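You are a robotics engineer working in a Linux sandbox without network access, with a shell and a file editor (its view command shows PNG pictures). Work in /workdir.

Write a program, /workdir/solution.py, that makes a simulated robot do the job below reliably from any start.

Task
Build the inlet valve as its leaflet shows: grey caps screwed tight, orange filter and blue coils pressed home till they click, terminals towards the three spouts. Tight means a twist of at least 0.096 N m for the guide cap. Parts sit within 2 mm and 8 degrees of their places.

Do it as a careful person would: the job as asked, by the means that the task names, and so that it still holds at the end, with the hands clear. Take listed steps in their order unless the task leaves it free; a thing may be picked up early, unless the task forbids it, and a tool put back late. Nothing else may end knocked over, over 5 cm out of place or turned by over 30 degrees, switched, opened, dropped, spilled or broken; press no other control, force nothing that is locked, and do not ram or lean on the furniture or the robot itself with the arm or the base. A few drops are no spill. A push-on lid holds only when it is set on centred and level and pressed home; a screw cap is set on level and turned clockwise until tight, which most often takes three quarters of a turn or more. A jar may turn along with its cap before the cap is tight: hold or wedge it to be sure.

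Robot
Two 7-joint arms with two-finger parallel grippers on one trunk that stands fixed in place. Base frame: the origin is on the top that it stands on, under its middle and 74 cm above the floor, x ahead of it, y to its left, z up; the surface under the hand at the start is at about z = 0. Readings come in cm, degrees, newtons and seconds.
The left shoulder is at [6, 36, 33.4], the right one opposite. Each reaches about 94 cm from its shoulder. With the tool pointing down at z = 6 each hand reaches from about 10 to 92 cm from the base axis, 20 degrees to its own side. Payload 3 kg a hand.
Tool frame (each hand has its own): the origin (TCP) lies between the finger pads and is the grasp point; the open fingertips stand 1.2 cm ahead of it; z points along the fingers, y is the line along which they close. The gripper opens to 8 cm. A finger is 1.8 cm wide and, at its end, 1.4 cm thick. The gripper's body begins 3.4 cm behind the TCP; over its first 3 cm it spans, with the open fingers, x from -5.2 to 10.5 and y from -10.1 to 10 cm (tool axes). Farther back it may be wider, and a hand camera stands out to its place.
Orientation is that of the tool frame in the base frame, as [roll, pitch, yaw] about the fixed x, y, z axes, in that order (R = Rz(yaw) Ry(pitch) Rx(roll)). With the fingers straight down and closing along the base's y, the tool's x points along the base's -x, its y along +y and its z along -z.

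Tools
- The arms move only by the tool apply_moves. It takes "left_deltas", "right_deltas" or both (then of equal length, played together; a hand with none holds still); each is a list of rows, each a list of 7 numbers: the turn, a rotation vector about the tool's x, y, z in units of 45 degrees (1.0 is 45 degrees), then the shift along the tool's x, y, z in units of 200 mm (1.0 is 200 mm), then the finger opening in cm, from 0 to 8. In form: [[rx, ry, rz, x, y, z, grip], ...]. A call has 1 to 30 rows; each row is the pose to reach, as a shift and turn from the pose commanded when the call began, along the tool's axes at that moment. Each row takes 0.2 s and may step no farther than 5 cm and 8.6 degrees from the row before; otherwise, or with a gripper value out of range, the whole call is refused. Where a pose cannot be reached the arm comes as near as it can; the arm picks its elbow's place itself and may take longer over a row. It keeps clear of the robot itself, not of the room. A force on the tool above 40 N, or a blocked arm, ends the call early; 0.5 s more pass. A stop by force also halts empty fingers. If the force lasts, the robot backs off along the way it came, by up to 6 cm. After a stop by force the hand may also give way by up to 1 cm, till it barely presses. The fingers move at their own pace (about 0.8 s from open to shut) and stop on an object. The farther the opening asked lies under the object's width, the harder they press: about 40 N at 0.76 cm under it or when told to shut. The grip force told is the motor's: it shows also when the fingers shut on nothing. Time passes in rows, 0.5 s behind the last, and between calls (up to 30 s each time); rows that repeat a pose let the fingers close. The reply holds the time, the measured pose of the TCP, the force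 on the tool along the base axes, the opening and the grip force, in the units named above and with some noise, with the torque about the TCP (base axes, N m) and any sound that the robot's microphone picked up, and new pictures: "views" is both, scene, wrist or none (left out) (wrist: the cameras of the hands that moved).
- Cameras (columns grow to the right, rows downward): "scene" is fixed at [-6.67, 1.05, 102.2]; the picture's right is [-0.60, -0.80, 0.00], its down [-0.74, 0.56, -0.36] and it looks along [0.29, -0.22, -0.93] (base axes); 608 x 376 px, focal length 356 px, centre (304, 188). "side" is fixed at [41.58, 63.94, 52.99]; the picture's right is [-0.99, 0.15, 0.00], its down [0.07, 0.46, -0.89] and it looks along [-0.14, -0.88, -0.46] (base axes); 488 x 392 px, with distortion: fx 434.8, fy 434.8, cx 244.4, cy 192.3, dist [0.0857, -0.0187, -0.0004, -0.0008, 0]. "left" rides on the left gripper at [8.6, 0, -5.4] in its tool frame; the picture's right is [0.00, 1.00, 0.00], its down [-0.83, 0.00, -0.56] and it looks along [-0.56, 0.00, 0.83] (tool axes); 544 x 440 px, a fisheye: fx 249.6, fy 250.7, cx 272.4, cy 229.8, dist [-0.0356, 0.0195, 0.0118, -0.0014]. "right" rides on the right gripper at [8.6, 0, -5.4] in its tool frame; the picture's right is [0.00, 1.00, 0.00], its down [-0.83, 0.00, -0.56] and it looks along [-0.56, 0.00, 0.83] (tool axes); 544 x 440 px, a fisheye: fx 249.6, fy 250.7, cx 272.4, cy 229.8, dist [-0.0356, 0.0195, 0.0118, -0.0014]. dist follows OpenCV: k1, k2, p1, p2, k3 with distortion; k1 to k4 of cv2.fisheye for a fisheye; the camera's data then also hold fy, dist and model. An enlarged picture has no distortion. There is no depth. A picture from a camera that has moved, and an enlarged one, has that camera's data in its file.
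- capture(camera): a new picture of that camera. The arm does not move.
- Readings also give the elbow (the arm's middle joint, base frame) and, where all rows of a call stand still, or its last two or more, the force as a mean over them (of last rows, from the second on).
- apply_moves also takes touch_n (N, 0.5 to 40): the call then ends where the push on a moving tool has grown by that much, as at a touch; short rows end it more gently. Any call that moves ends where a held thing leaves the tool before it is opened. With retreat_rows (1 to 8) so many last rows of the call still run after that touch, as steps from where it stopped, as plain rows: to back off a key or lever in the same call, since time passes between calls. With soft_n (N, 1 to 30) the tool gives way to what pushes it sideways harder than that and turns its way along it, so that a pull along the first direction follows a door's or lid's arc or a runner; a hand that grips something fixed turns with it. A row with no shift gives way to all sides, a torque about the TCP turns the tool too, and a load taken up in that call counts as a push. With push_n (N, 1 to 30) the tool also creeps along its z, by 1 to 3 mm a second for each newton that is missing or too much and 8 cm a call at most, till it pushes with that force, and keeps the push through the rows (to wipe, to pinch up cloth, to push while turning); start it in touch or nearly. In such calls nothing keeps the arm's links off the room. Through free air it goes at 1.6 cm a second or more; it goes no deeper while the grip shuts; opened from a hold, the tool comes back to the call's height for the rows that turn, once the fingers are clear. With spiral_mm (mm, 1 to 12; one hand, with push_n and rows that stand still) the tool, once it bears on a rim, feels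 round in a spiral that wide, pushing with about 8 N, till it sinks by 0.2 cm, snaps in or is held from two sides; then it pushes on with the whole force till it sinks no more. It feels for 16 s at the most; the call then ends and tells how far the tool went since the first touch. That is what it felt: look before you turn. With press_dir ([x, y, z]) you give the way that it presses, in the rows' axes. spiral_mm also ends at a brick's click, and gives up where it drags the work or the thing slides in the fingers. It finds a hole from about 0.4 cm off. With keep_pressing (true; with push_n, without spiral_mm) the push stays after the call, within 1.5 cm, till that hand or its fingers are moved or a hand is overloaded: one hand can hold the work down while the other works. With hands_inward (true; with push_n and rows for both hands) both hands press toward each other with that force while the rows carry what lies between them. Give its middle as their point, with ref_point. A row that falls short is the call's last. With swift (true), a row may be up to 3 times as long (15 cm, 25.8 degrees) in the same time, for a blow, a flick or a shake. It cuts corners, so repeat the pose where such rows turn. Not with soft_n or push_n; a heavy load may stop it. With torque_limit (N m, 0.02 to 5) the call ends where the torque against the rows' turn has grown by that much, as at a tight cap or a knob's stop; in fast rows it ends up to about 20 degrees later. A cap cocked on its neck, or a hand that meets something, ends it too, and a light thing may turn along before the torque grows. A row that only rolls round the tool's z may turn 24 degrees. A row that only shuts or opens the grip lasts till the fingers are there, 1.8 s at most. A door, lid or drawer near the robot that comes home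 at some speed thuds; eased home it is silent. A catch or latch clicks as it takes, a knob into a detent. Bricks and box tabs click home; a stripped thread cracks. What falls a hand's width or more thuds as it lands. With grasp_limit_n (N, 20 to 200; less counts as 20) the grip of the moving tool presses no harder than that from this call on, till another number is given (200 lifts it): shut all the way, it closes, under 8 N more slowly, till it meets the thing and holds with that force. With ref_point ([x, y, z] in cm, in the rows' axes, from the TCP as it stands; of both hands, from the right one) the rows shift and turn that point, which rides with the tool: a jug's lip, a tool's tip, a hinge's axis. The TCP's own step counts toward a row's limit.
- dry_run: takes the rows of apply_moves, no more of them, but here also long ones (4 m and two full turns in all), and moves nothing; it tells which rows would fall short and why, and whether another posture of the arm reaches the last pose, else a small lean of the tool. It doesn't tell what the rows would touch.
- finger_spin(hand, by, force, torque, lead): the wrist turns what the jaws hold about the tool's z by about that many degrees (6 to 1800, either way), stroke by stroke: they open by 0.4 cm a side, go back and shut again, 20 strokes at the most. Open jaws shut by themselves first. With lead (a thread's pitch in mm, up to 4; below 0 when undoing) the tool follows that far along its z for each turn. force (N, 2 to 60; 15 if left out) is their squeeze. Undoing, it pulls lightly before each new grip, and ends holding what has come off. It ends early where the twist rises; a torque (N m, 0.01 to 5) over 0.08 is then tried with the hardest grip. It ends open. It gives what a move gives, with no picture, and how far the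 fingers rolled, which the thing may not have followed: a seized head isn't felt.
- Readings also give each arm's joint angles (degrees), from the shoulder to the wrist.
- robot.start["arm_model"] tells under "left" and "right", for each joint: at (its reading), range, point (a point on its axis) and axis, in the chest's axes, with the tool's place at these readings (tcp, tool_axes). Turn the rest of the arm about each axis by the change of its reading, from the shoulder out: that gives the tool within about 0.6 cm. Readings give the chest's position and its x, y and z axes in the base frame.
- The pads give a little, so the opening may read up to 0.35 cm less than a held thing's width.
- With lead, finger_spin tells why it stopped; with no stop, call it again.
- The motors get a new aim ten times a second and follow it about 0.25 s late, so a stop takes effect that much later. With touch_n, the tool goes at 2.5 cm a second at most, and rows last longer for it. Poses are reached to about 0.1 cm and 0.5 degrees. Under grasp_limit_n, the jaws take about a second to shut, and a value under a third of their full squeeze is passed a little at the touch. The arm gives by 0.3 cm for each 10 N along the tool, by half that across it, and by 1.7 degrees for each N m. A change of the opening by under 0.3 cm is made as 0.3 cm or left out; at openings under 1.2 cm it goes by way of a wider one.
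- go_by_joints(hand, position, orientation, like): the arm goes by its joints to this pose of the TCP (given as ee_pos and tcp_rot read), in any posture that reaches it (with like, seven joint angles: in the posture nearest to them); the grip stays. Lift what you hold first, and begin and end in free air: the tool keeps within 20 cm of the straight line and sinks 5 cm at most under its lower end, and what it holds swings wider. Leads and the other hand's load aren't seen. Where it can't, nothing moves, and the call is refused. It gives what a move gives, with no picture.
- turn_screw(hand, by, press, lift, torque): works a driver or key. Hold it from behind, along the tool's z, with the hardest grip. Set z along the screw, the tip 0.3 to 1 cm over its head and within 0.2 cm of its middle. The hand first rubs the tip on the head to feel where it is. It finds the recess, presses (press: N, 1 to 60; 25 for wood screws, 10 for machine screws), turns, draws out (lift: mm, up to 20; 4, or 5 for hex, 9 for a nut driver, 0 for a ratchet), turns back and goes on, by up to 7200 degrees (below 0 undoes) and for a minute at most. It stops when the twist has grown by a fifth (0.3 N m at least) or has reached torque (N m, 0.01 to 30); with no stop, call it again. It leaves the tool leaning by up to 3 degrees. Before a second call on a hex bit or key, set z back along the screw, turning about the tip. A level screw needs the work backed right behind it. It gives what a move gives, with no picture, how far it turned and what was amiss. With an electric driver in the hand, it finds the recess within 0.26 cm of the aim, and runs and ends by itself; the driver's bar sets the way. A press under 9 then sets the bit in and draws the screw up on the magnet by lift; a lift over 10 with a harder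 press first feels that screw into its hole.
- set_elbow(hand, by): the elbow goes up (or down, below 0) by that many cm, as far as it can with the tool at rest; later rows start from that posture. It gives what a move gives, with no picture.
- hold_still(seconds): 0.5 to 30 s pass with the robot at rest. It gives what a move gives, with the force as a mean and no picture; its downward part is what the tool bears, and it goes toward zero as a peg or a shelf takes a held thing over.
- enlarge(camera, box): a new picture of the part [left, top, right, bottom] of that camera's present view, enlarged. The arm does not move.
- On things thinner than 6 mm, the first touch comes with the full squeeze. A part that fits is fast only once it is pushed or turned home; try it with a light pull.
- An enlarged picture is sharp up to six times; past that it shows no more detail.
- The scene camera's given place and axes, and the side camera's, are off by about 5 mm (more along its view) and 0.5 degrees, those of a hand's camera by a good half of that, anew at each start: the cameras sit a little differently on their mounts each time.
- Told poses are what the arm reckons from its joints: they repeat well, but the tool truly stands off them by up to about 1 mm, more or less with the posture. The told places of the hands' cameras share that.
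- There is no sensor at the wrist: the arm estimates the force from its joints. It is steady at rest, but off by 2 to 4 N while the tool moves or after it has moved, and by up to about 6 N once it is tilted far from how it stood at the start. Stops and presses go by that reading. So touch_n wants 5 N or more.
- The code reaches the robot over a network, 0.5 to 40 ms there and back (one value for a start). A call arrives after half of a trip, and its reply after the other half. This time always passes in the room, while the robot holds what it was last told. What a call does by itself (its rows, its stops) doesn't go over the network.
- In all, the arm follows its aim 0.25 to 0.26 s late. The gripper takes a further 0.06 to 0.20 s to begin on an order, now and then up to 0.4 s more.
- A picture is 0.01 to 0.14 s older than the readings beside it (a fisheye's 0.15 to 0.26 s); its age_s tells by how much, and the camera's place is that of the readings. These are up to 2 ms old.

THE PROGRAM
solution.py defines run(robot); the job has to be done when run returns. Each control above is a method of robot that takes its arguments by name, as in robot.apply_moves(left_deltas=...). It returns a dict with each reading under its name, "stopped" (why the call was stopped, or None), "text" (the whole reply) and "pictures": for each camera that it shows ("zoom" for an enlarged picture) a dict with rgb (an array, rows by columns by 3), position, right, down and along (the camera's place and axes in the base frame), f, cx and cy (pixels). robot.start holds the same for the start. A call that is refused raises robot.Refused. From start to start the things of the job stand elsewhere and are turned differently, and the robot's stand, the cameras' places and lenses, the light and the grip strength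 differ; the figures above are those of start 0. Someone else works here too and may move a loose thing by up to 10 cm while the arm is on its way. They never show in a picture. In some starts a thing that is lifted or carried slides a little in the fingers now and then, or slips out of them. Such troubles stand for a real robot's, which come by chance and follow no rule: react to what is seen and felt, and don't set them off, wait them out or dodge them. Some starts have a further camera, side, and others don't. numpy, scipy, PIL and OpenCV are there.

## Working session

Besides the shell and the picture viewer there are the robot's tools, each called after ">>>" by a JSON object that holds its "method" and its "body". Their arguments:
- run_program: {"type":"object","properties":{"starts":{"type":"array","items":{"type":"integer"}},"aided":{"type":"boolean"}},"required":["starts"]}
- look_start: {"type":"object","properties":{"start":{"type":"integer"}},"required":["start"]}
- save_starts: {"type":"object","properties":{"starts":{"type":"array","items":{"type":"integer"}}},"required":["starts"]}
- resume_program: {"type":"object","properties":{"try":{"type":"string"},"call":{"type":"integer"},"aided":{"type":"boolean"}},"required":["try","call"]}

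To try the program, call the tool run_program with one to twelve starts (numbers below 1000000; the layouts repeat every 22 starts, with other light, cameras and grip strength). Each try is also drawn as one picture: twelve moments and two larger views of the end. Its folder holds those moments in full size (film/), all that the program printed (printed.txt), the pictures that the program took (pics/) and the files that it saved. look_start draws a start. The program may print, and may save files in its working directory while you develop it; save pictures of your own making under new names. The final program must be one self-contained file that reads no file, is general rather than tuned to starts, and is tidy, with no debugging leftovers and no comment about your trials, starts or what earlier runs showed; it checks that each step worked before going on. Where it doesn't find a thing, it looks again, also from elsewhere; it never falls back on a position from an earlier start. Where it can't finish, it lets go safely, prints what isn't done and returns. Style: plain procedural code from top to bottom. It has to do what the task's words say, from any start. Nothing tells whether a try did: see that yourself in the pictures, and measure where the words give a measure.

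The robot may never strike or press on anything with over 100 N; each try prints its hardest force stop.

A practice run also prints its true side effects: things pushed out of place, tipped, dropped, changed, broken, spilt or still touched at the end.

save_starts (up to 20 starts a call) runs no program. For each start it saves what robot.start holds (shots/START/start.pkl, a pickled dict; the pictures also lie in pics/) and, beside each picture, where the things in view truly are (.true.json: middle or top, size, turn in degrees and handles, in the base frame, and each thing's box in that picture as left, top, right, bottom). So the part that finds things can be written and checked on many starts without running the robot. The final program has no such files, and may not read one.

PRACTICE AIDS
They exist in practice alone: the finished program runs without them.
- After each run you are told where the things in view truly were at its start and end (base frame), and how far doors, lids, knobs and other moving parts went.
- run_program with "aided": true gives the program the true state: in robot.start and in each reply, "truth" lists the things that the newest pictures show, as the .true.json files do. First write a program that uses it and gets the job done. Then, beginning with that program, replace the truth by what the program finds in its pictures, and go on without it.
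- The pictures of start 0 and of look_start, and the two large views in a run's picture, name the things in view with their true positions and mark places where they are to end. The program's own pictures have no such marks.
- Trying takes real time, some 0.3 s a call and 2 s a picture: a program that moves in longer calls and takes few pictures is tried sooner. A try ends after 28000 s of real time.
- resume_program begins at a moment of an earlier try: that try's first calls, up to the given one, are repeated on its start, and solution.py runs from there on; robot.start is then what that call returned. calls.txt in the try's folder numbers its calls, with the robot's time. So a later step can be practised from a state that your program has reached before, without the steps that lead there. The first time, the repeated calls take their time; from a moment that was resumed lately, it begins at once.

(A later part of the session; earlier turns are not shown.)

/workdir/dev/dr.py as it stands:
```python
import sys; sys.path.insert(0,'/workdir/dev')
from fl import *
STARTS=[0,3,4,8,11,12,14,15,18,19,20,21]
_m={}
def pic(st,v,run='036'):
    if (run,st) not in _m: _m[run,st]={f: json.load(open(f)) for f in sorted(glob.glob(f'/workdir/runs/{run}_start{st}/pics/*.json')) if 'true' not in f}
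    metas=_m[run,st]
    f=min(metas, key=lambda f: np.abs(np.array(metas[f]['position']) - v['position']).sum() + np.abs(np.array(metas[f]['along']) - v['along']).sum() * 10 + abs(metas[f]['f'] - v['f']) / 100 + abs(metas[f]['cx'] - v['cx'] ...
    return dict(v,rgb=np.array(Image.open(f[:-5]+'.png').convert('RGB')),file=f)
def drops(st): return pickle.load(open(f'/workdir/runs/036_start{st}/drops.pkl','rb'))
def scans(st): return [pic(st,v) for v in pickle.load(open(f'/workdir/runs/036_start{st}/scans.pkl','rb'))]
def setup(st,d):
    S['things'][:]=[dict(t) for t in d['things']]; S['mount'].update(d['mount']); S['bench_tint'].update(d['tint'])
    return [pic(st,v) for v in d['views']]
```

```bash
cd /workdir; cat src/b_motion.py
```

```text
# ---------------------------------------------------------------- clearance

MAP_CORNER = np.array([-15.0, -100.0, 0.0])
MAP_CELLS = (106, 150, 45)  # of 1 cm each
TALLEST = 28  # what is taken to stand wherever the bench top has not been seen
HOVER = 14.0  # the height of the TCP between two steps
HOVERS = (HOVER, 12.0)  # the lower one is for where the wrist can't bend enough
SWING_MARGINS = np.array([1, 5.2, 0, 2.1, 0, 0, 2.1, 0])  # by how much a swing needs wider gaps than a glide


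def free_space(points, daring=0):
    """How far points are from the walls and from the foreign things on the bench.

    The map makes things larger than they are; daring is how much of that margin is used up.
    """
    cells = np.moveaxis(points - MAP_CORNER, -1, 0)
    mapped = ndimage.map_coordinates(bench["distance"], cells, order=1, mode="nearest") + daring
    return np.minimum(mapped, np.minimum(points[..., 1] - bench["side wall"], bench["far wall"] - points[..., 0]))


def balls_at(hand, joints):
    """The centres of an arm's balls for each posture; the left arm is the right one's mirror image."""
    axes, origins = link_frames("right", joints)
    return (origins[:, BALL_LINK] + np.einsum("nkij,kj->nki", axes[:, BALL_LINK], BALLS[:, 1:4])) * (1, MIRROR[hand], 1)


def arm_gaps(hand, joints, other_joints):
    """For each posture: the arm's gaps to itself, to the other arm, to the camera pole, to the stand, to the
    room and to the postures that were refused, then the hand's gaps to the stand and to the room."""
    centres, radii = balls_at(hand, joints), BALLS[:, 4]
    first, second = BALL_PAIRS
    own = norm(centres[:, first] - centres[:, second], axis=-1) - radii[first] - radii[second] - 1
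    partner = cdist(centres.reshape(-1, 3), balls_at(other(hand), other_joints)[0]) - radii - 0.8
    pole = CAMERA_POLE[1] - CAMERA_POLE[0]
    along = np.clip(dot(centres - CAMERA_POLE[0], pole) / dot(pole, pole), 0, 1)
    pole = norm(centres - CAMERA_POLE[0] - along[..., None] * pole, axis=-1) - 5.5
    drums = [drum(RADII[thing["kind"]], 0, top_of(thing), PLAIN, 0, *middle(thing)[:2]) for thing in things]
    room, stand = np.minimum(free_space(centres) - 1.0 * ~OF_HAND, centres[..., 2]), np.full(pole.shape, 30.0)
    low = (centres[..., 2] < 24) & (BALL_LINK >= 2)
    near = distances(np.vstack([SHAPES["stand"]] + drums), centres[low])
    stand[low] = (near[:, :len(STAND_MARGINS)] - STAND_MARGINS).min(-1) + 0.9
    room[low] = np.minimum(room[low], near[:, len(STAND_MARGINS):].min(-1, initial=np.inf))
    unlike = np.abs((np.atleast_2d(joints)[:, None] - np.reshape(refused[hand], (-1, 7))) / (4, 4, 4, 4, 4, 4, 20))
    arm = (BALL_LINK >= 2) & ~OF_HAND
    gaps = [own, partner.min(-1).reshape(pole.shape) - radii, pole - radii, (stand - radii)[:, arm], (room - radii)[:, arm],
            unlike.max(-1) - 2, (stand - radii)[:, OF_HAND], (room - radii)[:, OF_HAND]]
    return np.column_stack([gap.min(1, initial=30) for gap in gaps])


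def top_of(thing):
    return (HULLS[thing["kind"]] @ thing["pose"][2, :3]).max() + thing["pose"][2, 3]


@lru_cache(maxsize=None)
def hand_model(opening):
    """The gripper's solids, its body with a margin, and points on their edges."""
    solids = hand_solids(opening)
    solids[6:, 2:4] += 0.25
    solids[6:, 6:8] += (-0.25, 0.25)
    return solids, np.vstack([edges_of(solids[:6], 0.6)[:, :3], corners_of(solids), edges_of(solids[6:], 1.2)[:, :3]])


def gap_between(solids, points, frame, thing):
    """How near a body, given by solids and points in its own frame, comes to a thing; 2 cm at the most."""
    kind = thing["kind"]
    change = inv(thing["pose"]) @ frame
    local = carry(change, points)
    near = local[(np.abs(local - MIDDLES[kind]) < HALVES[kind] + 2).all(1)]
    back = carry(inv(change), HULLS[kind])
    back = back[((back > points.min(0) - 2) & (back < points.max(0) + 2)).all(1)]
    return min(distances(SHAPES[kind], near).min(initial=2), distances(solids, back).min(initial=2))


def stand_gap(points):
    return (distances(SHAPES["stand"], points) - STAND_MARGINS).min()


def hand_gap(frame, opening, obstacles, daring=0):
    """How near the gripper comes to the room and to these things on its way down to a pose."""
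    solids, points = hand_model(round(opening, 1))
    placed = carry(frame, points)
    if placed[:, 2].min() < 0.1:
        return -1.0
    gap = min(free_space(placed, daring * np.where(points[:, 2] > -1.5, 0.35, 1)).min() - 0.3, 2 * stand_gap(placed))
    for thing in obstacles:
        if gap > 0 and norm(middle(thing) - frame[:3, 3]) < RADII[thing["kind"]] + 15:
            gap = min([gap] + [gap_between(solids, points, raised(frame, up), thing) for up in (0, 1)])
    return gap


# ---------------------------------------------------------------- planning the arm's way

def steps_between(start, goal, shift, degrees):
    """Poses along the straight way, each within a shift and a turn of the one before."""
    move, spin = goal[:3, 3] - start[:3, 3], spin_of(inv(start) @ goal)
    count = int(max(1, np.ceil(norm(move) / shift), np.ceil(norm(spin) / degrees)))
    return [pose(move * k / count) @ start @ turn(spin, k / count) for k in range(1, count + 1)]


def glided(hand, joints, start, goal):
    """Where postures end after a glide from one pose to another, and which of them get there."""
    good = np.ones(len(joints), bool)
    for frame in steps_between(start, goal, 8, 25):
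        joints, short = follow(hand, joints, frame)
        good &= (short < 0.05) & (leeway(joints) > 1.5)
    return joints, good


def reach(hand, way):
    """The cost and the posture in which to begin a pass along straight lines through these poses.

    The hand's own room at poses down among the things is left to a closer check.
    """
    joints = postures(hand, way[0])
    joints = joints[leeway(joints) > 3]
    passed = [joints[::1 + len(joints) // 30]]
    for start, goal in zip(way, way[1:]):
        joints, good = glided(hand, passed[-1], start, goal)
        passed = [joints[good] for joints in passed + [joints]]
    if not len(passed[0]):
        return np.inf, None
    passed = np.array(passed)
    gaps = np.array([arm_gaps(hand, joints, PARKED) for joints in passed])
    gaps[[False] + [frame[2, 3] < 8.5 for frame in way[1:]], :, -2:] = 30
    swing_gaps = gaps[0] - SWING_MARGINS
    agility = np.linalg.svd(jacobians(hand, *link_frames(hand, passed.reshape(-1, 7))), compute_uv=False)[:, -1]
    cost = (np.abs(passed[0] - joints_of(hand)).max(1) / 120 + 4 * (swing_gaps.min(1) < 0.6)
            + np.maximum(0, 5 - np.minimum(gaps.min(0), swing_gaps)[:, :-2].min(1)) ** 2 / 5
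            + np.maximum(0, 15 - leeway(passed).min(0)) ** 2 / 60
            + np.maximum(0, 7 - agility.reshape(len(passed), -1).min(0)) ** 2 / 5)
    cost[gaps.min((0, 2)) < 0.6] = np.inf
    return cost.min(), passed[0, cost.argmin()]


def change_cost(hand):
    """The cost of having to park the other arm first."""
    return 1.5 if np.abs(joints_of(other(hand)) - PARKED).max() > 8 else 0.0


def repeat_cost(act):
    """The cost of an act for being like those that did not work."""
    return 4 * sum((np.abs(act["goal"] - goal) < (0.3, 0.3, 0.3, 1.5)).all() for goal in unfinished) if "goal" in act else 0


def cheapest(acts, *checks):
    """The act that costs about the least. Each check adds its cost, and is made only where it may matter."""
    queue = sorted((act["cost"] + change_cost(act["hand"]) + repeat_cost(act), 0, number * 0.618 % 1, number)
                   for number, act in enumerate(acts))
    best, worth_trying = None, np.inf
    while queue and queue[0][0] < worth_trying:
        cost, passed, order, number = heapq.heappop(queue)
        more = checks[passed](acts[number])
        acts[number]["cost"] += more
        worth_trying -= 0.05 if passed else 0
        if passed + 1 < len(checks):
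            heapq.heappush(queue, (cost + more - 0.5, passed + 1, order, number))
        elif cost + more < np.inf and (best is None or cost + more < best[0]):
            best = cost + more, acts[number]
            worth_trying = min(worth_trying, cost + more - 0.5)


def add_way(act, ways):
    """Gives an act the best of these ways, each with its cost, and the posture to begin it in."""
    least, ends = np.inf, postures(act["hand"], ways[0][1][-1])
    if len(ends) and (arm_gaps(act["hand"], ends, PARKED)[:, :-2].min(1) > 0.3).any():
        for cost, way in sorted(ways, key=lambda choice: choice[0]):
            more, posture = reach(act["hand"], way) if cost + 2 < least else (np.inf, None)
            if cost + more < least:
                least = cost + more
                act.update(way=way, posture=posture)
    return least


def add_descent(act):
    """Plans the way down to a goal on the bench; near a shoulder the hand may have to glide in from outside."""
    goal = act["goal"]
    outward = min(((goal[:3, 3] - shoulder) * (1, 1, 0) for shoulder in SHOULDER.values()), key=norm)
    ways = [((HOVER - height) / 3, [raised(goal, height - goal[2, 3]), goal]) for height in (*HOVERS, 9)]
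    if norm(outward) < 30:
        ways += [(cost + 1.5, [pose(9 * unit(outward)) @ way[0], *way]) for cost, way in ways]
        ways += [(4, [pose(far * unit(outward) + 2 * Z) @ raised(goal, 5), raised(goal, 5), goal]) for far in (3, 6)]
        ways += [(4, [raised(goal, 4.5), goal])]
    if norm(outward) < 24:
        opening = act.get("opening", 4)
        if "part" in act and goal[2, 2] > -0.9 and all(hand_gap(goal @ pose(-far * Z), opening, things) > 0.1 for far in (1.5, 3, 5)):
            ways += [(4, [goal @ pose(-far * Z), goal]) for far in (7, 10)]
        points = hand_model(round(opening, 1))[1]
        ways = [(cost, way) for cost, way in ways if all(
            stand_gap(carry(frame, points)) > 0.05 for leg in zip(way, way[1:]) for frame in steps_between(*leg, 2, 30))]
    return add_way(act, ways) if ways else np.inf


def add_sighting(act):
    """Plans the way down to a goal on the valve, by a pose from which the camera sees the target steeply."""
    goal, ways = act["goal"], []
    for height in HOVERS:
        over = raised(goal, height - goal[2, 3])
        sight = act["target"] - carry(over, CAMERA)
        for slant in np.radians([6, 18, 31]):
            ray = goal[:3, :3] @ (-np.sin(slant), 0, np.cos(slant))
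            way = [pose(sight - ray * sight[2] / ray[2]) @ over, over, goal] + act.get("after", [])
            ways.append((2 * slant + (HOVER - height) / 4, way))
    return add_way(act, ways)


def joint_line(start, goal):
    return np.linspace(start, goal, int(np.abs(goal - start).max() / 3) + 2)


def route(hand, goal, margin):
    """Postures through which the arm can swing from where it is to the goal posture, or None."""
    ends, resting_arm = np.array([joints_of(hand), goal]), joints_of(other(hand))
    end_gaps = arm_gaps(hand, ends, resting_arm)

    def clear(joints):
        away = np.abs(joints[:, None] - ends).max(-1)
        wanted = np.minimum(margin + SWING_MARGINS, (end_gaps - 0.3 + 0.05 * away[..., None]).min(1))
        return (arm_gaps(hand, joints, resting_arm) >= wanted).all(1) & ((leeway(joints) > 3) | (away.min(1) < 9))

    if clear(joint_line(*ends)).all():
        return [goal]
    stops = [PARKED[None], (PARKED + ends) / 2]
    for joints in ends[:, None]:
        for _ in range(5):
            joints = follow(hand, joints, raised(tool_at(hand, joints), 7))[0]
            stops.append(joints)
    stops = np.vstack(stops)
    chance = np.random.default_rng()
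    for scatter in (20, 45):
        share = chance.random((200, 1))
        mixed = share * chance.choice(stops, 200) + (1 - share) * chance.choice(stops, 200)
        stops = np.vstack([stops, np.clip(mixed + chance.normal(0, scatter, mixed.shape), *(LIMITS + (8, -8)).T)])
    stops = np.vstack([ends, stops[clear(stops)]])
    cost = np.abs(stops[:, None] - stops).max(-1) + norm(stops[:, None] - stops, axis=-1) / 2 + 30
    checked = set()
    for _ in range(1500):
        towards = dijkstra(cost, indices=1, return_predecessors=True)[1]
        if towards[0] < 0:
            break
        path = [0]
        while path[-1] != 1:
            path.append(towards[path[-1]])
        for leg in zip(path, path[1:]):
            if leg not in checked and not clear(joint_line(*stops[list(leg)])).all():
                cost[leg] = cost[leg[::-1]] = 0
                break
            checked.add(leg)
        else:
            return [*stops[path[1:-1]], goal]
    return None


def short_legs(hand, start, goal):
    """Splits a swing into legs on which the tool neither strays far from the straight line nor sinks.

    High up the robot may end a leg in a posture of its own choice, so that the legs are kept very short there.
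    """
    places = link_frames(hand, joint_line(start, goal))[1][:, 6]
    stray = norm(places - np.linspace(places[0], places[-1], len(places)), axis=1).max()
    sure = places[-1, 2] < 42 or np.abs(goal - start)[:6].max() < 11 or goal is PARKED
    if sure and stray < 15 and places[:, 2].min() > min(places[0, 2], places[-1, 2]) - 3:
        return [goal]
    half = (start + goal) / 2
    return short_legs(hand, start, half) + short_legs(hand, half, goal)


# ---------------------------------------------------------------- moving

def command(name, **arguments):
    try:
        reply = getattr(robot, name)(**arguments)
    except robot.Refused as refusal:
        raise Trouble(f"{name} was refused: {refusal}")
    now.update(reply, settled=name in ("hold_still", "capture", "enlarge"))
    heard.extend(line for line in reply["text"].splitlines() if line.startswith("heard"))
    return reply


def rows_for(hand, frames):
    changes = [inv(tool(hand)) @ frame for frame in frames]
    return {hand + "_deltas": [[*map(float, spin_of(change) / 45), *map(float, change[:3, 3] / 20), float(asked[hand])]
                               for change in changes]}


def glide(hand, goal, pace=3.0, tolerance=0.8, **options):
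    """Takes the tool straight to a pose, pace cm a row."""
    pace = max(pace, norm(goal[:3, 3] - tool(hand)[:3, 3]) / 29)
    reply = command("apply_moves", **rows_for(hand, steps_between(tool(hand), goal, pace, 8)), **options)
    if not reply["stopped"] and norm(goal[:3, 3] - tool(hand)[:3, 3]) > tolerance:
        refused[hand].extend([joints_of(hand), follow(hand, joints_of(hand)[None], goal)[0][0]])
        raise Trouble(f"the {hand} hand does not get to where it should")
    return reply


def move(hand, goal, **options):
    """A glide that is to meet nothing."""
    if glide(hand, goal, **options)["stopped"]:
        raise Trouble(f"the {hand} hand was {now['stopped']}")


def lower(hand, goal):
    """A glide down among the things, which ends at a light touch."""
    move(hand, goal, pace=1.0, touch_n=8)


def stand(hand, rows, **options):
    """Rows that keep the pose, for the fingers or for a push."""
    return command("apply_moves", **rows_for(hand, [tool(hand)] * rows), **options)


def set_opening(hand, opening, **options):
    asked[hand] = opening
    return stand(hand, 1, **options)


def rise(hand, height):
    if tool(hand)[2, 3] < height - 0.5:
        move(hand, raised(tool(hand), height - tool(hand)[2, 3]))


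def go_by_joints(hand, joints):
    frame = tool_at(hand, joints)
    angles = Rotation.from_matrix(frame[:3, :3]).as_euler("xyz", degrees=True)
    return command("go_by_joints", hand=hand, position=frame[:3, 3].tolist(), orientation=angles.tolist(),
                   like=joints.tolist())


def swing_leg(hand, start, stop):
    """Goes from one posture to the next, by halves or by a glide if need be; tells whether it kept to the plan."""
    try:
        stopped = go_by_joints(hand, stop)["stopped"]
    except Trouble:
        if np.abs(stop - start).max() > 15:
            return swing_leg(hand, start, (start + stop) / 2) and swing_leg(hand, (start + stop) / 2, stop)
        refused[hand].append(stop)
        stopped = glide(hand, tool_at(hand, stop))["stopped"]
    if stopped:
        refused[hand].append(joints_of(hand))
        go_by_joints(hand, start)
        raise Trouble(f"the {hand} arm was {stopped}")
    return norm(balls_at(hand, stop) - balls_at(hand, joints_of(hand)), axis=-1).max() < 8


def swing(hand, goal):
    """Takes the arm to a posture by its joints."""
    for _ in range(4):
        if np.abs(joints_of(hand) - goal).max() < 1:
            return
        stops = route(hand, goal, 2.5) or route(hand, goal, 1.2) or route(hand, goal, 0.5)
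        if stops is None:
            break
        stops = [end for leg in zip([joints_of(hand)] + stops, stops) for end in short_legs(hand, *leg)]
        if all(swing_leg(hand, *leg) for leg in zip([joints_of(hand)] + stops, stops)):
            return
    if goal is not PARKED:
        refused[hand].append(goal)
    raise Trouble(f"the {hand} arm finds no way to the posture planned")


def travel(hand, goal):
    """Parks the other arm and takes this one to a posture."""
    if change_cost(hand):
        swing(other(hand), PARKED)
    swing(hand, goal)
```

```bash
cd /workdir; cat src/d_vision.py src/f_seek.py
```

```text
# ---------------------------------------------------------------- colours and edges

def tints(view):
    """For each pixel its brightness, how green and how warm it is, all as logarithms."""
    red, green, blue = np.moveaxis(np.log(cv2.GaussianBlur(view["rgb"].astype(np.float32), (0, 0), 1.2) + 4), -1, 0)
    return green, green - (red + blue) / 2, (red - blue) / 2


def learn_bench_tint(view):
    """Takes the tint of the bench from a wide view: it is the greenest of the common ones."""
    bright, green, warm = tints(view)
    green = np.where(bright > 3.4, green, -1)
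    levels = np.arange(-0.1, 0.3, 0.005)
    shares = np.array([np.mean(np.abs(green - level) < 0.015) for level in levels])
    common = (shares == ndimage.maximum_filter1d(shares, 9)) & (shares > 0.08 * shares.max())
    chosen = np.abs(green - levels[common].max()) < 0.04
    bench_tint[view["hand"]] = np.median(green[chosen]), np.median(warm[chosen])


def above(values, limit, softness):
    return 0.5 + 0.5 * np.tanh((values - limit) / softness)


def colour_map(view, colour):
    """How much each pixel looks like a colour; PLAIN is anything but the bench."""
    if "colours" not in view:
        bright, green, warm = tints(view)
        warm = warm - bench_tint[view["hand"]][1]
        green = green - bench_tint[view["hand"]][0] - 0.1 * warm
        blue, reddish = above(-warm, 0.17, 0.05), above(warm, 0.26, 0.04)
        pale = (1 - blue) * (1 - reddish)
        top = pale * above(-np.abs(green - 0.02), -0.07, 0.02) * above(bright, 3.0, 0.2)
        share = cv2.blur(top, (91, 91)) + 1e-3
        bright = bright - (cv2.blur(top * bright, (91, 91)) + 1e-3 * np.median(bright)) / share
        orange = reddish * above(-green, 0.14, 0.05)
        light = above(bright, 0.4, 0.15)
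        maps = [1 - top, (pale - top) * (1 - light), (1 - top) * above(-bright, 0.35, 0.2),
                (pale - top) * above(bright, 0.15, 0.15), orange, blue, reddish - orange, top]
        view["colours"] = [(255 * layer).astype(np.uint8) for layer in maps]
    return view["colours"][colour] / np.float32(255)


def painted_over(mask, view, covered, line):
    """A picture's mask, set wherever it shows these things and in a line of some width around each."""
    for thing in covered:
        hull = cv2.convexHull(pixels(view, carry(thing["pose"], HULLS[thing["kind"]])).round().astype(np.int32))
        cv2.fillConvexPoly(mask, hull, 1)
        cv2.polylines(mask, [hull], True, 1, line)
    return mask


def changes_in(view, earlier):
    """A picture in which the fixtures and foreign things of an earlier one from the same place count as bench."""
    camera, (rows, columns) = camera_of(view), np.indices(view["rgb"].shape[:2])
    rays = np.dstack([columns - view["cx"], rows - view["cy"], np.full(rows.shape, view["f"])]) @ camera[:3, :3].T
    places = pixels(earlier, camera[:3, 3] - rays * camera[2, 3] / rays[..., 2:])
    free = painted_over((colour_map(earlier, BENCH) > 0.5).astype(np.uint8), earlier, bench["laid out"], 15)
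    before, free = sample(earlier["rgb"], places), sample(cv2.erode(free, np.ones((7, 7))), places) > 0
    covered, near = cv2.erode(before.max(-1), np.ones((7, 7))) > 0, np.ones((3, 3))
    new, old = (np.log(cv2.GaussianBlur(rgb.astype(np.float32), (0, 0), 1) + 12) for rgb in (view["rgb"], before))
    new -= cv2.medianBlur(np.clip(128 + 100 * (new - old) * covered[..., None], 0, 255).astype(np.uint8), 101) / 100 - 1.28
    change = covered * above(norm(new - np.clip(new, cv2.erode(old, near), cv2.dilate(old, near)), axis=-1), 0.18, 0.08)
    maps = [change * np.maximum(colour_map(view, colour), 0.3) for colour in range(BENCH)] + [1 - change]
    return dict(view, colours=[(255 * np.where(free, colour_map(view, colour), layer)).astype(np.uint8)
                               for colour, layer in enumerate(maps)])


def slopes(view, scale, blur):
    """The picture's gradients across and down, for brightness and tint."""
    small = cv2.resize(view["rgb"].astype(np.float32), None, fx=scale, fy=scale, interpolation=cv2.INTER_AREA)
    logs = np.log(cv2.GaussianBlur(small, (0, 0), blur) + 12)
    mean = logs.mean(-1, keepdims=True)
    mixed = mean + 2.5 * (logs - mean)
    return cv2.Sobel(mixed, -1, 1, 0, scale=1 / 8), cv2.Sobel(mixed, -1, 0, 1, scale=1 / 8)


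def edge_maps(view, scale):
    """How plainly an edge passes near each pixel, for eight directions."""
    across, down = slopes(view, scale, 0.6)
    xx, xy, yy = dot(across, across), dot(across, down), dot(down, down)
    total = xx + yy + 2 * np.median(xx + yy) + 0.04 ** 2
    maps = [np.maximum((xx - yy) * np.cos(a) + 2 * xy * np.sin(a), 0) / total for a in np.arange(8) * np.pi / 4]
    return np.stack([cv2.GaussianBlur(layer.astype(np.float32) ** 2, (0, 0), 0.7) for layer in maps])


# ---------------------------------------------------------------- what a thing looks like

def hidden(points, eye, solids):
    """Which points the solids hide from the eye."""
    ways, gone = unit(eye - points), np.full(len(points), 0.04)
    covered, open_rays = np.zeros(len(points), bool), np.arange(len(points))
    for least_step in np.linspace(0.04, 0.35, 36):
        if not len(open_rays):
            break
        gaps = distances(solids, points[open_rays] + gone[open_rays, None] * ways[open_rays]).min(-1)
        covered[open_rays] = gaps < -0.012
        gone[open_rays] += np.maximum(gaps, least_step)
        open_rays = open_rays[(gaps >= -0.012) & (gone[open_rays] < 12)]
    return covered


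def outline(kind, eye, spacing):
    """The points and directions of the edges that are seen of a thing from a place in its own frame."""
    solids = SHAPES[kind][SHAPES[kind][:, 8] < ROUGH]
    rows = [edges_of(solids, spacing)]
    for x, y, hx, hy, radius, _, foot, top, _ in solids:
        away = np.hypot(eye[0] - x, eye[1] - y)
        if 0 < radius < away:
            for a in np.arctan2(eye[1] - y, eye[0] - x) + np.array([-1, 1]) * np.arccos(radius / away):
                c, s = np.cos(a), np.sin(a)
                rows.append([(x + radius * c + hx * np.sign(c), y + radius * s + hy * np.sign(s), z, 0, 0, 1)
                             for z in spread(foot, top, spacing)])
    rows = np.vstack(rows)
    rows = rows[np.abs(dot(rows[:, 3:], unit(eye - rows[:, :3]))) < 0.93]
    rows = rows[~hidden(rows[:, :3], eye, SHAPES[kind])]
    return rows[:, :3], rows[:, 3:]


@lru_cache(maxsize=1000)
def template(kind, eye):
    """A thing as seen from a place: its outline, and points of its faces and around it with their colours."""
    eye, size = np.array(eye), RADII[kind]
    toward = unit(MIDDLES[kind] - eye)
    side = unit(np.cross(toward, (0.3, 0.5, 0.81)))
    grid = np.linspace(-1.3 * size, 1.3 * size, 22)
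    plane = (MIDDLES[kind] + grid[:, None, None] * side + grid[:, None] * np.cross(toward, side)).reshape(-1, 3)
    ways = unit(plane - eye)
    points, nearest = plane - 1.3 * size * ways, np.full(len(plane), np.inf)
    for _ in range(20):
        gaps = distances(SHAPES[kind], points)
        nearest = np.minimum(nearest, gaps.min(1))
        points = points + ways * np.clip(gaps.min(1), 0, size)[:, None]
    face, ring = nearest < 0.03, (nearest > 0.08 * size) & (nearest < 0.3 * size)
    colours = np.concatenate([SHAPES[kind][gaps.argmin(1)[face], 8] % ROUGH, np.full(ring.sum(), BENCH)])
    weights = np.concatenate([np.full(face.sum(), 0.35 / face.sum()), np.full(ring.sum(), 0.25 / ring.sum())])
    return *outline(kind, eye, 0.12 * np.sqrt(size) + 0.02 * size), np.vstack([points[face], plane[ring]]), colours, weights


def attitudes_of(*rests):
    """For each tilt about y, roll about the thing's axis, range of yaw and handicap: the attitudes."""
    return [(turn(Z, yaw) @ turn(Y, tilt) @ turn(Z, roll), handicap)
            for tilt, roll, yaws, handicap in rests for yaw in range(0, yaws, 10)]


RESTS = {"filter": attitudes_of((0, 0, 180, 0), (109, 0, 360, 0.05), (127, 90, 360, 0.05),
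                                *[(79, roll, 360, 0.05) for roll in (0, 45, 90, 135)]),
         "diaphragm": attitudes_of((0, 0, 1, 0), (121, 0, 360, 0.05), (180, 0, 1, 0.05)),
         "plunger": attitudes_of((0, 0, 1, 0.05), (90, 0, 360, 0.05)),
         "cap": attitudes_of((0, 0, 1, 0), (110.5, 0, 360, 0), (95, 0, 360, 0.02)),
         "coil": attitudes_of((0, 0, 360, 0), (90, 90, 360, 0.05), (90, -90, 360, 0.05), (90, 180, 360, 0.05)),
         "rack": [(turn(Z, yaw), 0) for yaw in range(-90, 90, 5)],
         "valve": [(turn(Z, yaw), 0) for yaw in range(0, 360, 4)]}
PROPPED = attitudes_of(*[(tilt, 0, 360, 0.08) for tilt in (20, 40, 60, 75, 105, 135, 155)], (180, 0, 360, 0.08))


def normals_of(view, points, ways):
    """Where edge points show in a picture, and the directions across the edge there."""
    places = pixels(view, points)
    along = unit(pixels(view, points + 0.01 * ways) - places)
    return places, np.column_stack([along[:, 1], -along[:, 0]])


def matches(view, kind, place, radius, attitudes):
    """For each attitude the score and pose of the best match for a thing on the bench near a place, the best first."""
    eye = camera_of(view)[:3, 3]
    place = np.array([place[0], place[1], HALVES[kind].min()])
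    rate = (pixels(view, place + np.array([X, Y])) - pixels(view, place)).T
    zoom = np.sqrt(abs(np.linalg.det(rate)))
    scale = min(1.0, round(16 / np.sqrt(RADII[kind]) / zoom, 1) or 0.1)
    half = int(radius * zoom * scale) + 1
    colours = [cv2.resize(colour_map(view, colour), None, fx=scale, fy=scale, interpolation=cv2.INTER_AREA)
               for colour in range(ROUGH)]
    padded = np.pad(np.vstack([colours, edge_maps(view, scale)]), [(0, 0)] + [(2 * half + 1, 2 * half + 1)] * 2)
    windows = np.lib.stride_tricks.sliding_window_view(padded, (2 * half + 1, 2 * half + 1), axis=(1, 2))
    results = []
    for attitude, handicap in attitudes:
        frame = resting(kind, attitude, place)
        towards = unit(carry(inv(frame), eye) - MIDDLES[kind])
        seen_from = MIDDLES[kind] + unit(np.round(towards * min(7, 14 / RADII[kind]))) * 2 ** (round(2 * np.log2(norm(eye - place))) / 2)
        points, ways, faces, colours, weights = template(kind, tuple(seen_from))
        places, normals = normals_of(view, carry(frame, points), ways @ frame[:3, :3].T)
        layers = np.concatenate([8 + np.round(np.arctan2(normals[:, 1], normals[:, 0]) * 8 / np.pi) % 8, colours])
        places = (np.vstack([places, pixels(view, carry(frame, faces))]) + 0.5) * scale + half + 1
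        u, v = np.clip(places, 0, np.array(windows.shape[2:0:-1]) - 1).astype(int).T
        weights = np.concatenate([np.full(len(points), 0.6 / len(points)), weights]).astype(np.float32)
        scores = np.tensordot(weights, windows[layers.astype(int), v, u], 1) - handicap
        shift = (np.array(np.unravel_index(scores.argmax(), scores.shape))[::-1] - half) / scale
        results.append((scores.max(), pose((*np.linalg.solve(rate, shift), 0)) @ frame))
    return sorted(results, key=lambda result: -result[0])


def search(view, kind, place, radius):
    """The score and pose of the best match for a thing that rests on the bench within a radius of a place."""
    return matches(view, kind, place, radius, RESTS[kind])[0]


# ---------------------------------------------------------------- fitting a thing to its edges

def edge_offsets(view, places, normals, width):
    """How far along each normal the likeliest edge lies, and how much it is trusted."""
    offsets = np.linspace(-2.5, 2.5, 41) * width
    along = np.column_stack([-normals[:, 1], normals[:, 0]])
    probes = places[:, None] + offsets[:, None] * normals[:, None]
    found = sum(sample(view["slopes"], probes + step * along[:, None]) for step in (-2, 0, 2)) / 3
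    across, down = found[..., :3], found[..., 3:]
    strength = norm(across * normals[:, None, :1] + down * normals[:, None, 1:], axis=-1)
    aslant = norm(across * along[:, None, :1] + down * along[:, None, 1:], axis=-1)
    before, here, after = strength[:, :-2], strength[:, 1:-1], strength[:, 2:]
    plain = (here > before) & (here >= after) & (here > 2 * aslant[:, 1:-1]) & (here > view["grain"])
    appeal = plain * np.sqrt(here) * np.exp(-0.5 * (offsets[1:-1] / width) ** 2)
    chosen = np.arange(len(places)), appeal.argmax(1)
    peak = 0.5 * (before - after)[chosen] / np.minimum((before - 2 * here + after)[chosen], -1e-9)
    trust = plain[chosen] * np.minimum(1, here[chosen] / (5 * view["grain"]))
    return offsets[1:-1][chosen[1]] + np.clip(peak, -1, 1) * width / 8, trust


def seen_edges(view, thing):
    """The edges of a thing that a picture shows, with the gripper, its load and the things around in the way."""
    eye, kind = camera_of(view)[:3, 3], thing["kind"]
    points, ways = outline(kind, carry(inv(thing["pose"]), eye), 0.07 * np.sqrt(RADII[kind]))
    placed = carry(thing["pose"], points)
    places = pixels(view, placed)
    shown = ((places > 3) & (places < np.array(view["rgb"].shape[1::-1]) - 4)).all(1)
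    covers = [(hand_solids(view["opening"])[:7], view["tool"])] + [
        (SHAPES[near["kind"]], near["pose"]) for near in things
        if near is not thing and norm(middle(near) - middle(thing)) < RADII[kind] + RADII[near["kind"]] + 2]
    if held and held["kind"] != kind:
        covers.append((SHAPES[held["kind"]], view["tool"] @ held["inside"]))
    for solids, frame in covers:
        shown[shown] = ~hidden(carry(inv(frame), placed[shown]), carry(inv(frame), eye), solids)
    return points[shown], ways[shown]


def small_change(values):
    return pose(values[:3]) @ turn(values[3:], 1)


def fit(views, thing, leeways, widths=(0.2, 0.12, 0.07, 0.04, 0.03), axes=np.eye(3), camera_leeways=(0,) * 6):
    """Moves a thing's pose onto its edges in the pictures and tells what share of them is then met.

    The leeways are how far it is likely to be off in shift and turn along the given axes. With camera
    leeways the mount of the camera is fitted too.
    """
    hand, pivot = views[0]["hand"], pose(middle(thing), axes)
    local, first_mount = inv(pivot) @ thing["pose"], mount[hand]
    sizes = np.array([*leeways, *camera_leeways], float)
    steps = 0.01 * np.diag(sizes)[sizes > 0]
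    values = np.zeros(len(sizes))
    views = [dict(view, slopes=np.dstack(slopes(view, 1, 1.2))) for view in views]
    views = [dict(view, grain=2 * np.median(norm(view["slopes"], axis=-1)) + 0.004) for view in views]

    def placed(trial):
        return pivot @ small_change(trial[:6]) @ local, first_mount @ small_change(trial[6:])

    for number, width in enumerate(widths):
        if number % 3 == 0:
            edges = [seen_edges(view, thing) for view in views]
        for _ in range(3):
            trials = [placed(values + step) for step in steps]
            rates, misses, trusts = [], [], []
            for view, (points, ways) in zip(views, edges):
                zoom = view["f"] / norm(pivot[:3, 3] - view["told"][:3, 3])
                band = max(width * zoom, 1.2)
                places, normals = normals_of(view, carry(thing["pose"], points), ways @ thing["pose"][:3, :3].T)
                offsets, trust = edge_offsets(view, places, normals, band)
                rates.append(np.transpose([dot(pixels(view, carry(frame, points), view["told"] @ lens) - places, normals)
                                           for frame, lens in trials]) / (0.01 * band))
                misses.append(offsets / band)
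                trusts.append(trust)
            rates, misses, trusts = map(np.concatenate, (rates, misses, trusts))
            weighted = rates.T * 0.3 * trusts / (1 + (misses / 0.7) ** 2)
            values = values + 100 * steps.T @ np.linalg.solve(weighted @ rates + np.eye(len(steps)),
                                                              weighted @ misses - values[sizes > 0] / sizes[sizes > 0])
            thing["pose"], mount[hand] = placed(values)
    return np.sum((trusts > 0) & (np.abs(misses) < 1.3)) / (len(misses) + 5)


def best_fit(view, thing, shifts, leeways, **options):
    """The share and the pose of the best of the fits that begin with the thing shifted so; the first is favoured."""
    first, results = thing["pose"], []
    for shift in shifts:
        thing["pose"] = pose(shift) @ first
        results.append((fit([view], thing, leeways, **options), thing["pose"]))
    thing["pose"] = first
    return max(results, key=lambda result: result[0] - 0.1 * norm(result[1][:3, 3] - first[:3, 3]))


# ---------------------------------------------------------------- looking for a part that has fallen or been moved

FAINT_MATCH = 0.55
LEAST_SHARE, SURE_SHARE = 0.45, 0.58
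BASELINES = [[(3, 0, 0), (-8, 0, 0)]] + [[(ahead, -4.5, 0), (ahead, 4.5, 0)] for ahead in (-2, 4, -8)]


def empty_holes(kind):
    """The poses of a part in the free places of the valve and of the rack."""
    holes = [home_of(place) for place in PLACES if place[0] == kind]
    holes += [all_of("rack")[0]["pose"] @ pose(hole) for hole in RACK_HOLES if kind == "plunger"]
    return [hole for hole in holes if not any(norm(part["pose"][:3, 3] - hole[:3, 3]) < 1.5 for part in all_of(kind))]


def gap_to_things(kind, frame):
    return min(gap_between(SHAPES[kind], HULLS[kind], frame, thing) for thing in things)


def at_rest(kind, frame):
    """Whether a pose is near one in which a part rests on the bench, the plate or the rack, and if so that pose."""
    centre, axis, level = carry(frame, MIDDLES[kind]), frame[:3, 2], 0
    for base in all_of("valve") + all_of("rack"):
        if distances(SHAPES[base["kind"]], carry(inv(base["pose"]), (*centre[:2], 0.5)))[0] < 0:
            level = SHAPES[base["kind"]][0, 7]
    tilts = [180] + [angle_between(attitude[:3, 2], Z) for attitude, _ in RESTS[kind]]
    axes = [(turn(Z, heading(axis)) @ turn(Y, tilt))[:3, 2] for tilt in set(np.round(tilts, 1))]
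    righting = turn_onto(axis, max(axes, key=lambda rest: dot(rest, axis)))
    rested = raised(resting(kind, righting @ pose(axes=frame[:3, :3]), centre), level)
    near = norm(spin_of(righting)) < 8 and norm(carry(rested, MIDDLES[kind]) - centre) < 0.35
    return near, rested if near else frame


def poses_like(view, kind, frame):
    """The poses that a match may stand for: in several attitudes, on the bench or on something nearer to the camera."""
    place, unlike = carry(frame, MIDDLES[kind]), [frame]
    for _, match in matches(view, kind, place, 0.8, RESTS[kind] + PROPPED):
        if len(unlike) < 7 and all(angle_between(match[:3, 2], known[:3, 2]) > 25 for known in unlike):
            unlike.append(match)
    sight = unit(camera_of(view)[:3, 3] - place)
    lifted = [pose(far * sight) @ match for match in unlike for far in np.arange(0.8, 10, 0.8)]
    return unlike + [match for match in lifted if gap_to_things(kind, match) < 0.3]


def look_again(survey):
    """Takes pictures of the survey once more, and returns what has changed in them."""
    hand = survey[0]["hand"]
    set_opening(hand, 8.0)
    travel(hand, survey[0]["posture"])
    return [changes_in(close_view(hand, earlier["aim"], 16), earlier) for earlier in survey]


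def suspected_poses(kind):
    """For one place after another, the likeliest first: the poses that a missing part may have there, and how
    well it matches a change on the bench."""
    last = bench.pop("last seen", middle(all_of("valve")[0]))[:2]
    holes = sorted(empty_holes(kind), key=lambda hole: norm(hole[:2, 3] - last))
    while holes and norm(holes[0][:2, 3] - last) < 3:
        yield [holes.pop(0)], 0
    pairs = sorted(zip(bench["survey"][::2], bench["survey"][1::2]), key=lambda pair: norm(pair[0]["told"][:2, 3] - last))
    visited = []
    for pair, post in [(pair, None) for pair in pairs] + [(None, post) for post in [last, *OTHER_POSTS]]:
        views = (attempted(look_again, pair) or []) if pair else scan([post])
        limit = len(visited) + 3
        for score, frame, view in likely_matches(kind, views):
            place = carry(frame, MIDDLES[kind])
            if (score > (FAINT_MATCH if pair else GOOD_MATCH + 0.1) and len(visited) < limit
                    and all(norm(place - known) > 1.2 for known in visited)):
                visited.append(place)
                yield poses_like(view, kind, frame), score if pair else 0
        while holes and pair is pairs[-1]:
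            yield [holes.pop(0)], 0


def two_views(place, radius):
    """Two pictures of a place from close by, taken some way apart."""
    options = [dict(cost=abs(height - HOVER) / 3 + (hand != usable[0]) + number, hand=hand,
                    way=[pose((*place[:2], height)) @ pointing_down(yaw) @ pose(shift) for shift in shifts])
               for hand in usable for height in (*HOVERS, 20) for yaw in range(0, 360, 45)
               for number, shifts in enumerate(BASELINES)]
    post = cheapest(options, lambda act: add_way(act, [(0, act["way"])]))
    if post is None:
        return None
    set_opening(post["hand"], 8.0)
    travel(post["hand"], post["posture"])
    first = close_view(post["hand"], place, radius)
    move(post["hand"], post["way"][1])
    return [first, close_view(post["hand"], place, radius)]


def doubt_about(part):
    """How unlikely a part's pose is: in the air, sunk into something, or where grasps have failed before."""
    kind, centre = part["kind"], middle(part)
    in_hole = any(norm(hole[:2, 3] - part["pose"][:2, 3]) < 0.3 for hole in empty_holes(kind)) and tilt_of(part) < 20
    gap, lowest = gap_to_things(kind, part["pose"]), carry(part["pose"], HULLS[kind])[:, 2].min()
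    known = any(norm(centre - middle(thing)) < 1.5 * HALVES[kind].min() for thing in all_of(kind))
    failed = sum(norm(goal[:3, 3] - centre) < 2.5 for goal in unfinished)
    return (known + 0.3 * (lowest < -0.4 or gap < -0.35 and not in_hole) + 0.02 * failed
            + 0.15 * (gap > 0.25 and not at_rest(kind, part["pose"])[0]))


def ribs_seen(views, frame):
    """From 0 to 1, how plainly the pictures show the turns of a spring where a plunger in this pose has it."""
    line = carry(frame, np.outer(np.arange(2.65, 3.15, 0.03), Z))
    steps = [np.median(np.abs(np.diff(sample(tints(view)[0], pixels(view, line)[None])))) for view in views]
    return min(1, np.mean(steps) / 0.08)


def examine(kind, frames):
    """Fits a part from these poses and others like them to two close pictures, and returns the best with its share."""
    places = [carry(frame, MIDDLES[kind]) for frame in frames]
    views = attempted(two_views, np.mean(places, axis=0), RADII[kind] + 2)
    if views is None:
        return None
    if len(frames) > 1:
        frames = frames + poses_like(views[0], kind, search(views[0], kind, places[0], 1.2)[1])
        frames += [frame @ pose(2.6 * Z) @ turn(Y, 180) for frame in frames if kind == "plunger" and abs(frame[2, 2]) < 0.6]
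    parts = [dict(kind=kind, pose=frame, propped=True) for frame in frames]
    for part in parts:
        share = fit(views, part, (0.4, 0.4, 0.4, 12, 12, 12), widths=(0.35, 0.25, 0.18, 0.12, 0.07, 0.04, 0.03))
        ribbed = kind == "plunger" and tilt_of(part) > 45
        part["share"] = share - doubt_about(part) + ribbed * (0.35 * ribs_seen(views, part["pose"]) - 0.23)
        part["merit"] = part["share"] * len(seen_edges(views[0], part)[0]) ** 0.3
    part = max(parts, key=lambda part: part["merit"])
    if tilt_of(part) < 5:
        centre = pose(middle(part))
        part["pose"] = centre @ turn_onto(part["pose"][:3, 2], Z) @ inv(centre) @ part["pose"]
    return dict(part, pose=at_rest(kind, part["pose"])[1])


def look_for(kind):
    """Looks for a missing part: in the holes that it was over, wherever the bench has changed, then from elsewhere."""
    best = dict(share=LEAST_SHARE)
    for frames, match in suspected_poses(kind):
        part = examine(kind, frames) or dict(kind=kind, pose=frames[0], share=match - 0.15)
        if part["share"] > (best["share"] if match else max(best["share"], SURE_SHARE)):
            best = part
        if best["share"] > SURE_SHARE:
            break
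    if "pose" not in best:
        given_up.append(kind)
        raise Trouble(f"a {kind} is nowhere to be seen")
    things.append(best)
    draw_map(bench["views"])
```

```bash
cd /workdir; grep -h -B3 "has left the fingers" runs/04[0-3]*/log.txt | cut -c1-220 | head -60; cat dev/harness.py | head -80; cat dev/exl.py
```

```text
  #96 200s go r dq 3  [52.89 -7.47 33.11] q[ 60 -10 -22 140  78   5  74] F[-0.2, 0.5, 2.3] op 0.36 31.9
  #97 202s go r dq 3  [39.09 -0.96 13.97] q[105  16 -56 140  24  34  59] F[-1.2, 2.1, -0.5] op 0.36 31.8
  #98 205s ap r n8 {'touch_n': 8} [39.16 -0.96  6.51] q[ 92  27 -40 138  40  27  48] F[-0.7, 0.8, -0.5] op 0.36 32.0
!! the cap has left the fingers


# ================================================================ dev harness
import pickle, time, re, traceback, builtins
np.set_printoptions(precision=2, suppress=True, linewidth=200)
_log = open('log.txt', 'w'); _views = []; _calls = [0]; _t0 = time.time()
_KIND = {'valve diaphragm': 'diaphragm', 'valve plunger': 'plunger', 'guide cap': 'cap', 'valve coil': 'coil', 'inlet filter': 'filter'}
def L(*a): builtins.print(*a, file=_log, flush=True)
def print(*a): L('!!', *a); builtins.print(str(a[0])[:90])
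def _truth(kind, at):
    c = [t for t in now.get('truth') or [] if _KIND.get(t['name']) == kind]
    if not c: return ''
    t = min(c, key=lambda t: norm(np.array(t['centre']) - at)); return f"TRUE {t['centre']} tilt {t['tilt']} yaw {t['yaw']}"
_command = command
def command(name, **k):
    _calls[0] += 1
    try: r = _command(name, **k)
    except Trouble as e: L(f'  #{_calls[0]} REFUSED', str(e)[:250], np.round(k.get('like', []))); raise
    h = k.get('hand') or k.get('camera') or next((h for h in HANDS if h + '_deltas' in k), None)
    if name in ('apply_moves', 'go_by_joints', 'finger_spin'):
        o = {a: b for a, b in k.items() if not a.endswith('deltas') and a not in ('hand', 'position', 'orientation', 'like')}
        extra = [l.split('; the commanded')[0].replace('the force on the tool changed by as much as was asked', 'TOUCH') for l in r['text'].split('\n') if l.strip() and not re.match(r'(left_|right_|time|chest|stops so far|about the tool|Picture|picture|left joints|right joints)', l)]
        d = f"dq {np.abs(joints_of(h) - k['like']).max():.0f}" if 'like' in k else f"n{len(k[h + '_deltas'])}" if name == 'apply_moves' else ''
        L(f"  #{_calls[0]} {r['time_s']:.0f}s {name[:2]} {h[0]} {d} {o or ''} {tool(h)[:3, 3]} q{joints_of(h).round().astype(int)} F{r[h + '_force']} op {r[h + '_opening']} {r[h + '_gripper_force']}", *[e[:330] for e in extra])
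    return r
_view_of = view_of
def view_of(p, hand):
    v = _view_of(p, hand); v['n'] = _calls[0]; return v
def _slim(v): return {k: x for k, x in v.items() if k in ('position','right','down','along','f','fy','cx','cy','dist','model','hand','told','tool','opening','n','aim','posture')}
_fit = fit
def fit(views, thing, leeways, **k):
    import sys; who = sys._getframe(2).f_code.co_name; p0 = thing['pose'].copy(); m0 = middle(thing)
    if who in ('best_fit', 'examine'): return _fit(views, thing, leeways, **k)
    rec = dict(who=who, views=[_slim(v) for v in views], kind=thing['kind'], start=p0, things=[dict(t) for t in things if t is not thing], mount=dict(mount), tint=dict(bench_tint), truth=now.get('truth'), leeways=leeways, k=k)
    s = _fit(views, thing, leeways, **k); rec.update(end=thing['pose'].copy(), share=s); _views.append(rec)
    A = k.get('axes', np.eye(3))
    L(f" fit[{len(_views) - 1}] {who} {thing['kind']} share {s:.2f} at {middle(thing)} tilt {tilt_of(thing):.1f} moved {(middle(thing) - m0) @ A} {spin_of(thing['pose'] @ inv(p0)) @ A}", _truth(thing['kind'], middle(thing)) if who != 'find' else '')
    return s
_best_fit = best_fit
def best_fit(view, thing, shifts, leeways, **k):
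    import sys; who = sys._getframe(1).f_code.co_name; p0 = thing['pose'].copy(); m0 = middle(thing)
    rec = dict(who=who, views=[_slim(view)], kind=thing['kind'], start=p0, things=[dict(t) for t in things if t is not thing], mount=dict(mount), tint=dict(bench_tint), truth=now.get('truth'), leeways=leeways, k=k, shifts=shifts)
    s, p = _best_fit(view, thing, shifts, leeways, **k); rec.update(end=p, share=s); _views.append(rec)
    A = k.get('axes', np.eye(3)); t = dict(thing, pose=p)
    L(f" fit[{len(_views) - 1}] {who} {thing['kind']} share {s:.2f} at {middle(t)} tilt {tilt_of(t):.1f} moved {(middle(t) - m0) @ A} {spin_of(p @ inv(p0)) @ A}", _truth(thing['kind'], middle(t)))
    return s, p
_search = search
def search(view, kind, place, radius):
    import sys; who = sys._getframe(2).f_code.co_name
    s, f = _search(view, kind, place, radius)
    if who == 'look_at': L(f" search {who[:7]} {kind} {s:.2f} {carry(f, MIDDLES[kind])} off {norm((carry(f, MIDDLES[kind]) - place)[:2]):.2f} tilt {angle_between(f[:3, 2], Z):.0f}")
    return s, f
_take = take
def take(p):
    L(f"TAKE {p['kind']} {p['hand']} at {middle(p['part'])} hold {p.get('hold', 'R')} {p.get('manner', (0, round(p['width'], 1)))[1]} {p.get('manner', ())[3:]} lean {np.degrees(np.arcsin(-p['goal'][2, 0])):.0f} fits {p['fits']} cost {p['cost']:.1f} open {p['opening']:.1f} way {len(p['way'])} h{p['way'][-2][2, 3]:.0f} #{_calls[0]} real {time.time() - _t0:.0f}"); _take(p)
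_plan_put_down = plan_put_down
def plan_put_down():
    a = _plan_put_down()
    if a: L(f"PUT {held['kind']} at {np.array(a['spot'])} lean {np.degrees(np.arcsin(-a['goal'][2, 0])):.0f} tilt {angle_between((a['goal'] @ held['inside'])[:3, 2], Z):.0f} cost {a['cost']:.1f} goal z {a['goal'][2, 3]:.2f} #{_calls[0]}")
    return a
_insert = insert
def insert(place): L('INSERT', place, f'#{_calls[0]}'); _insert(place)
_press_home = press_home
def press_home(hand, goal, *a):
    L(' goal', goal[:3, 3]); r = _press_home(hand, goal, *a); L(' LEFT', held['kind'], tool(hand)[:3, 3] - goal[:3, 3], r); return r
_choose_builder = choose_builder
def choose_builder():
    _choose_builder(); bench['BUILT'] = 1; pickle.dump([{k: x for k, x in v.items() if k != 'colours'} for v in bench['survey']], open('survey.pkl', 'wb')); L('BUILDER', usable, {h: (mount[h][:3, 3], spin_of(mount[h])) for h in HANDS}, bench['side wall'], bench['far wall'], len(things), f'real {time.time() - _t0:.0f}')
    pickle.dump((things, dict({k: v for k, v in bench.items() if k not in ('views', 'distance', 'survey')}, real=1, usable=usable, views=[_slim(v) for v in bench['views']], mount=mount, tint=bench_tint)), open('stock.pkl', 'wb'))
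_exams = []; _seen = []
_two_views = two_views
def two_views(*a):
    v = _two_views(*a); _seen[:] = v or []; return v
_examine = examine
def examine(kind, frames):
    _seen.clear(); t0 = time.process_time(); p = _examine(kind, frames)
    if p is None: L('EXAM none', carry(frames[0], MIDDLES[kind]), _truth(kind, frames[0][:3, 3])); return p
    _exams.append(dict(kind=kind, frames=frames, views=[_slim(v) for v in _seen], things=[dict(t) for t in things], mount=dict(mount), tint=dict(bench_tint), truth=now.get('truth'), result=dict(p)))
    L(f"EXAM[{len(_exams) - 1}] {kind} n{len(frames)} share {p['share']:.2f} at {middle(p)} tilt {tilt_of(p):.0f} {p.get('propped')}", _truth(kind, middle(p)), f'{time.process_time() - t0:.0f}s'); return p
_likely_matches = likely_matches
import sys; sys.path.insert(0,'/workdir/dev')
from dr import *
_E={}
def exam(run,n,i):
    if (run,n) not in _E: _E[run,n]=pickle.load(open(f'/workdir/runs/{run}_start{n}/exams.pkl','rb'))
    if i is None: return _E[run,n]
    e=_E[run,n][i]; S['things'][:]=[dict(t) for t in e['things']]; S['mount'].update(e['mount']); S['bench_tint'].update(e['tint'])
    return e,[pic(n,v,run) for v in e.get('views',e.get('scan'))]
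if __name__=='__main__':
    ims=[]
    for a in sys.argv[2:]:
        e,V=exam(sys.argv[1],*map(int,a.split('/'))); ims+=[draw(v,e['result']) for v in V]
    sheet(ims,'a',4,340)
```

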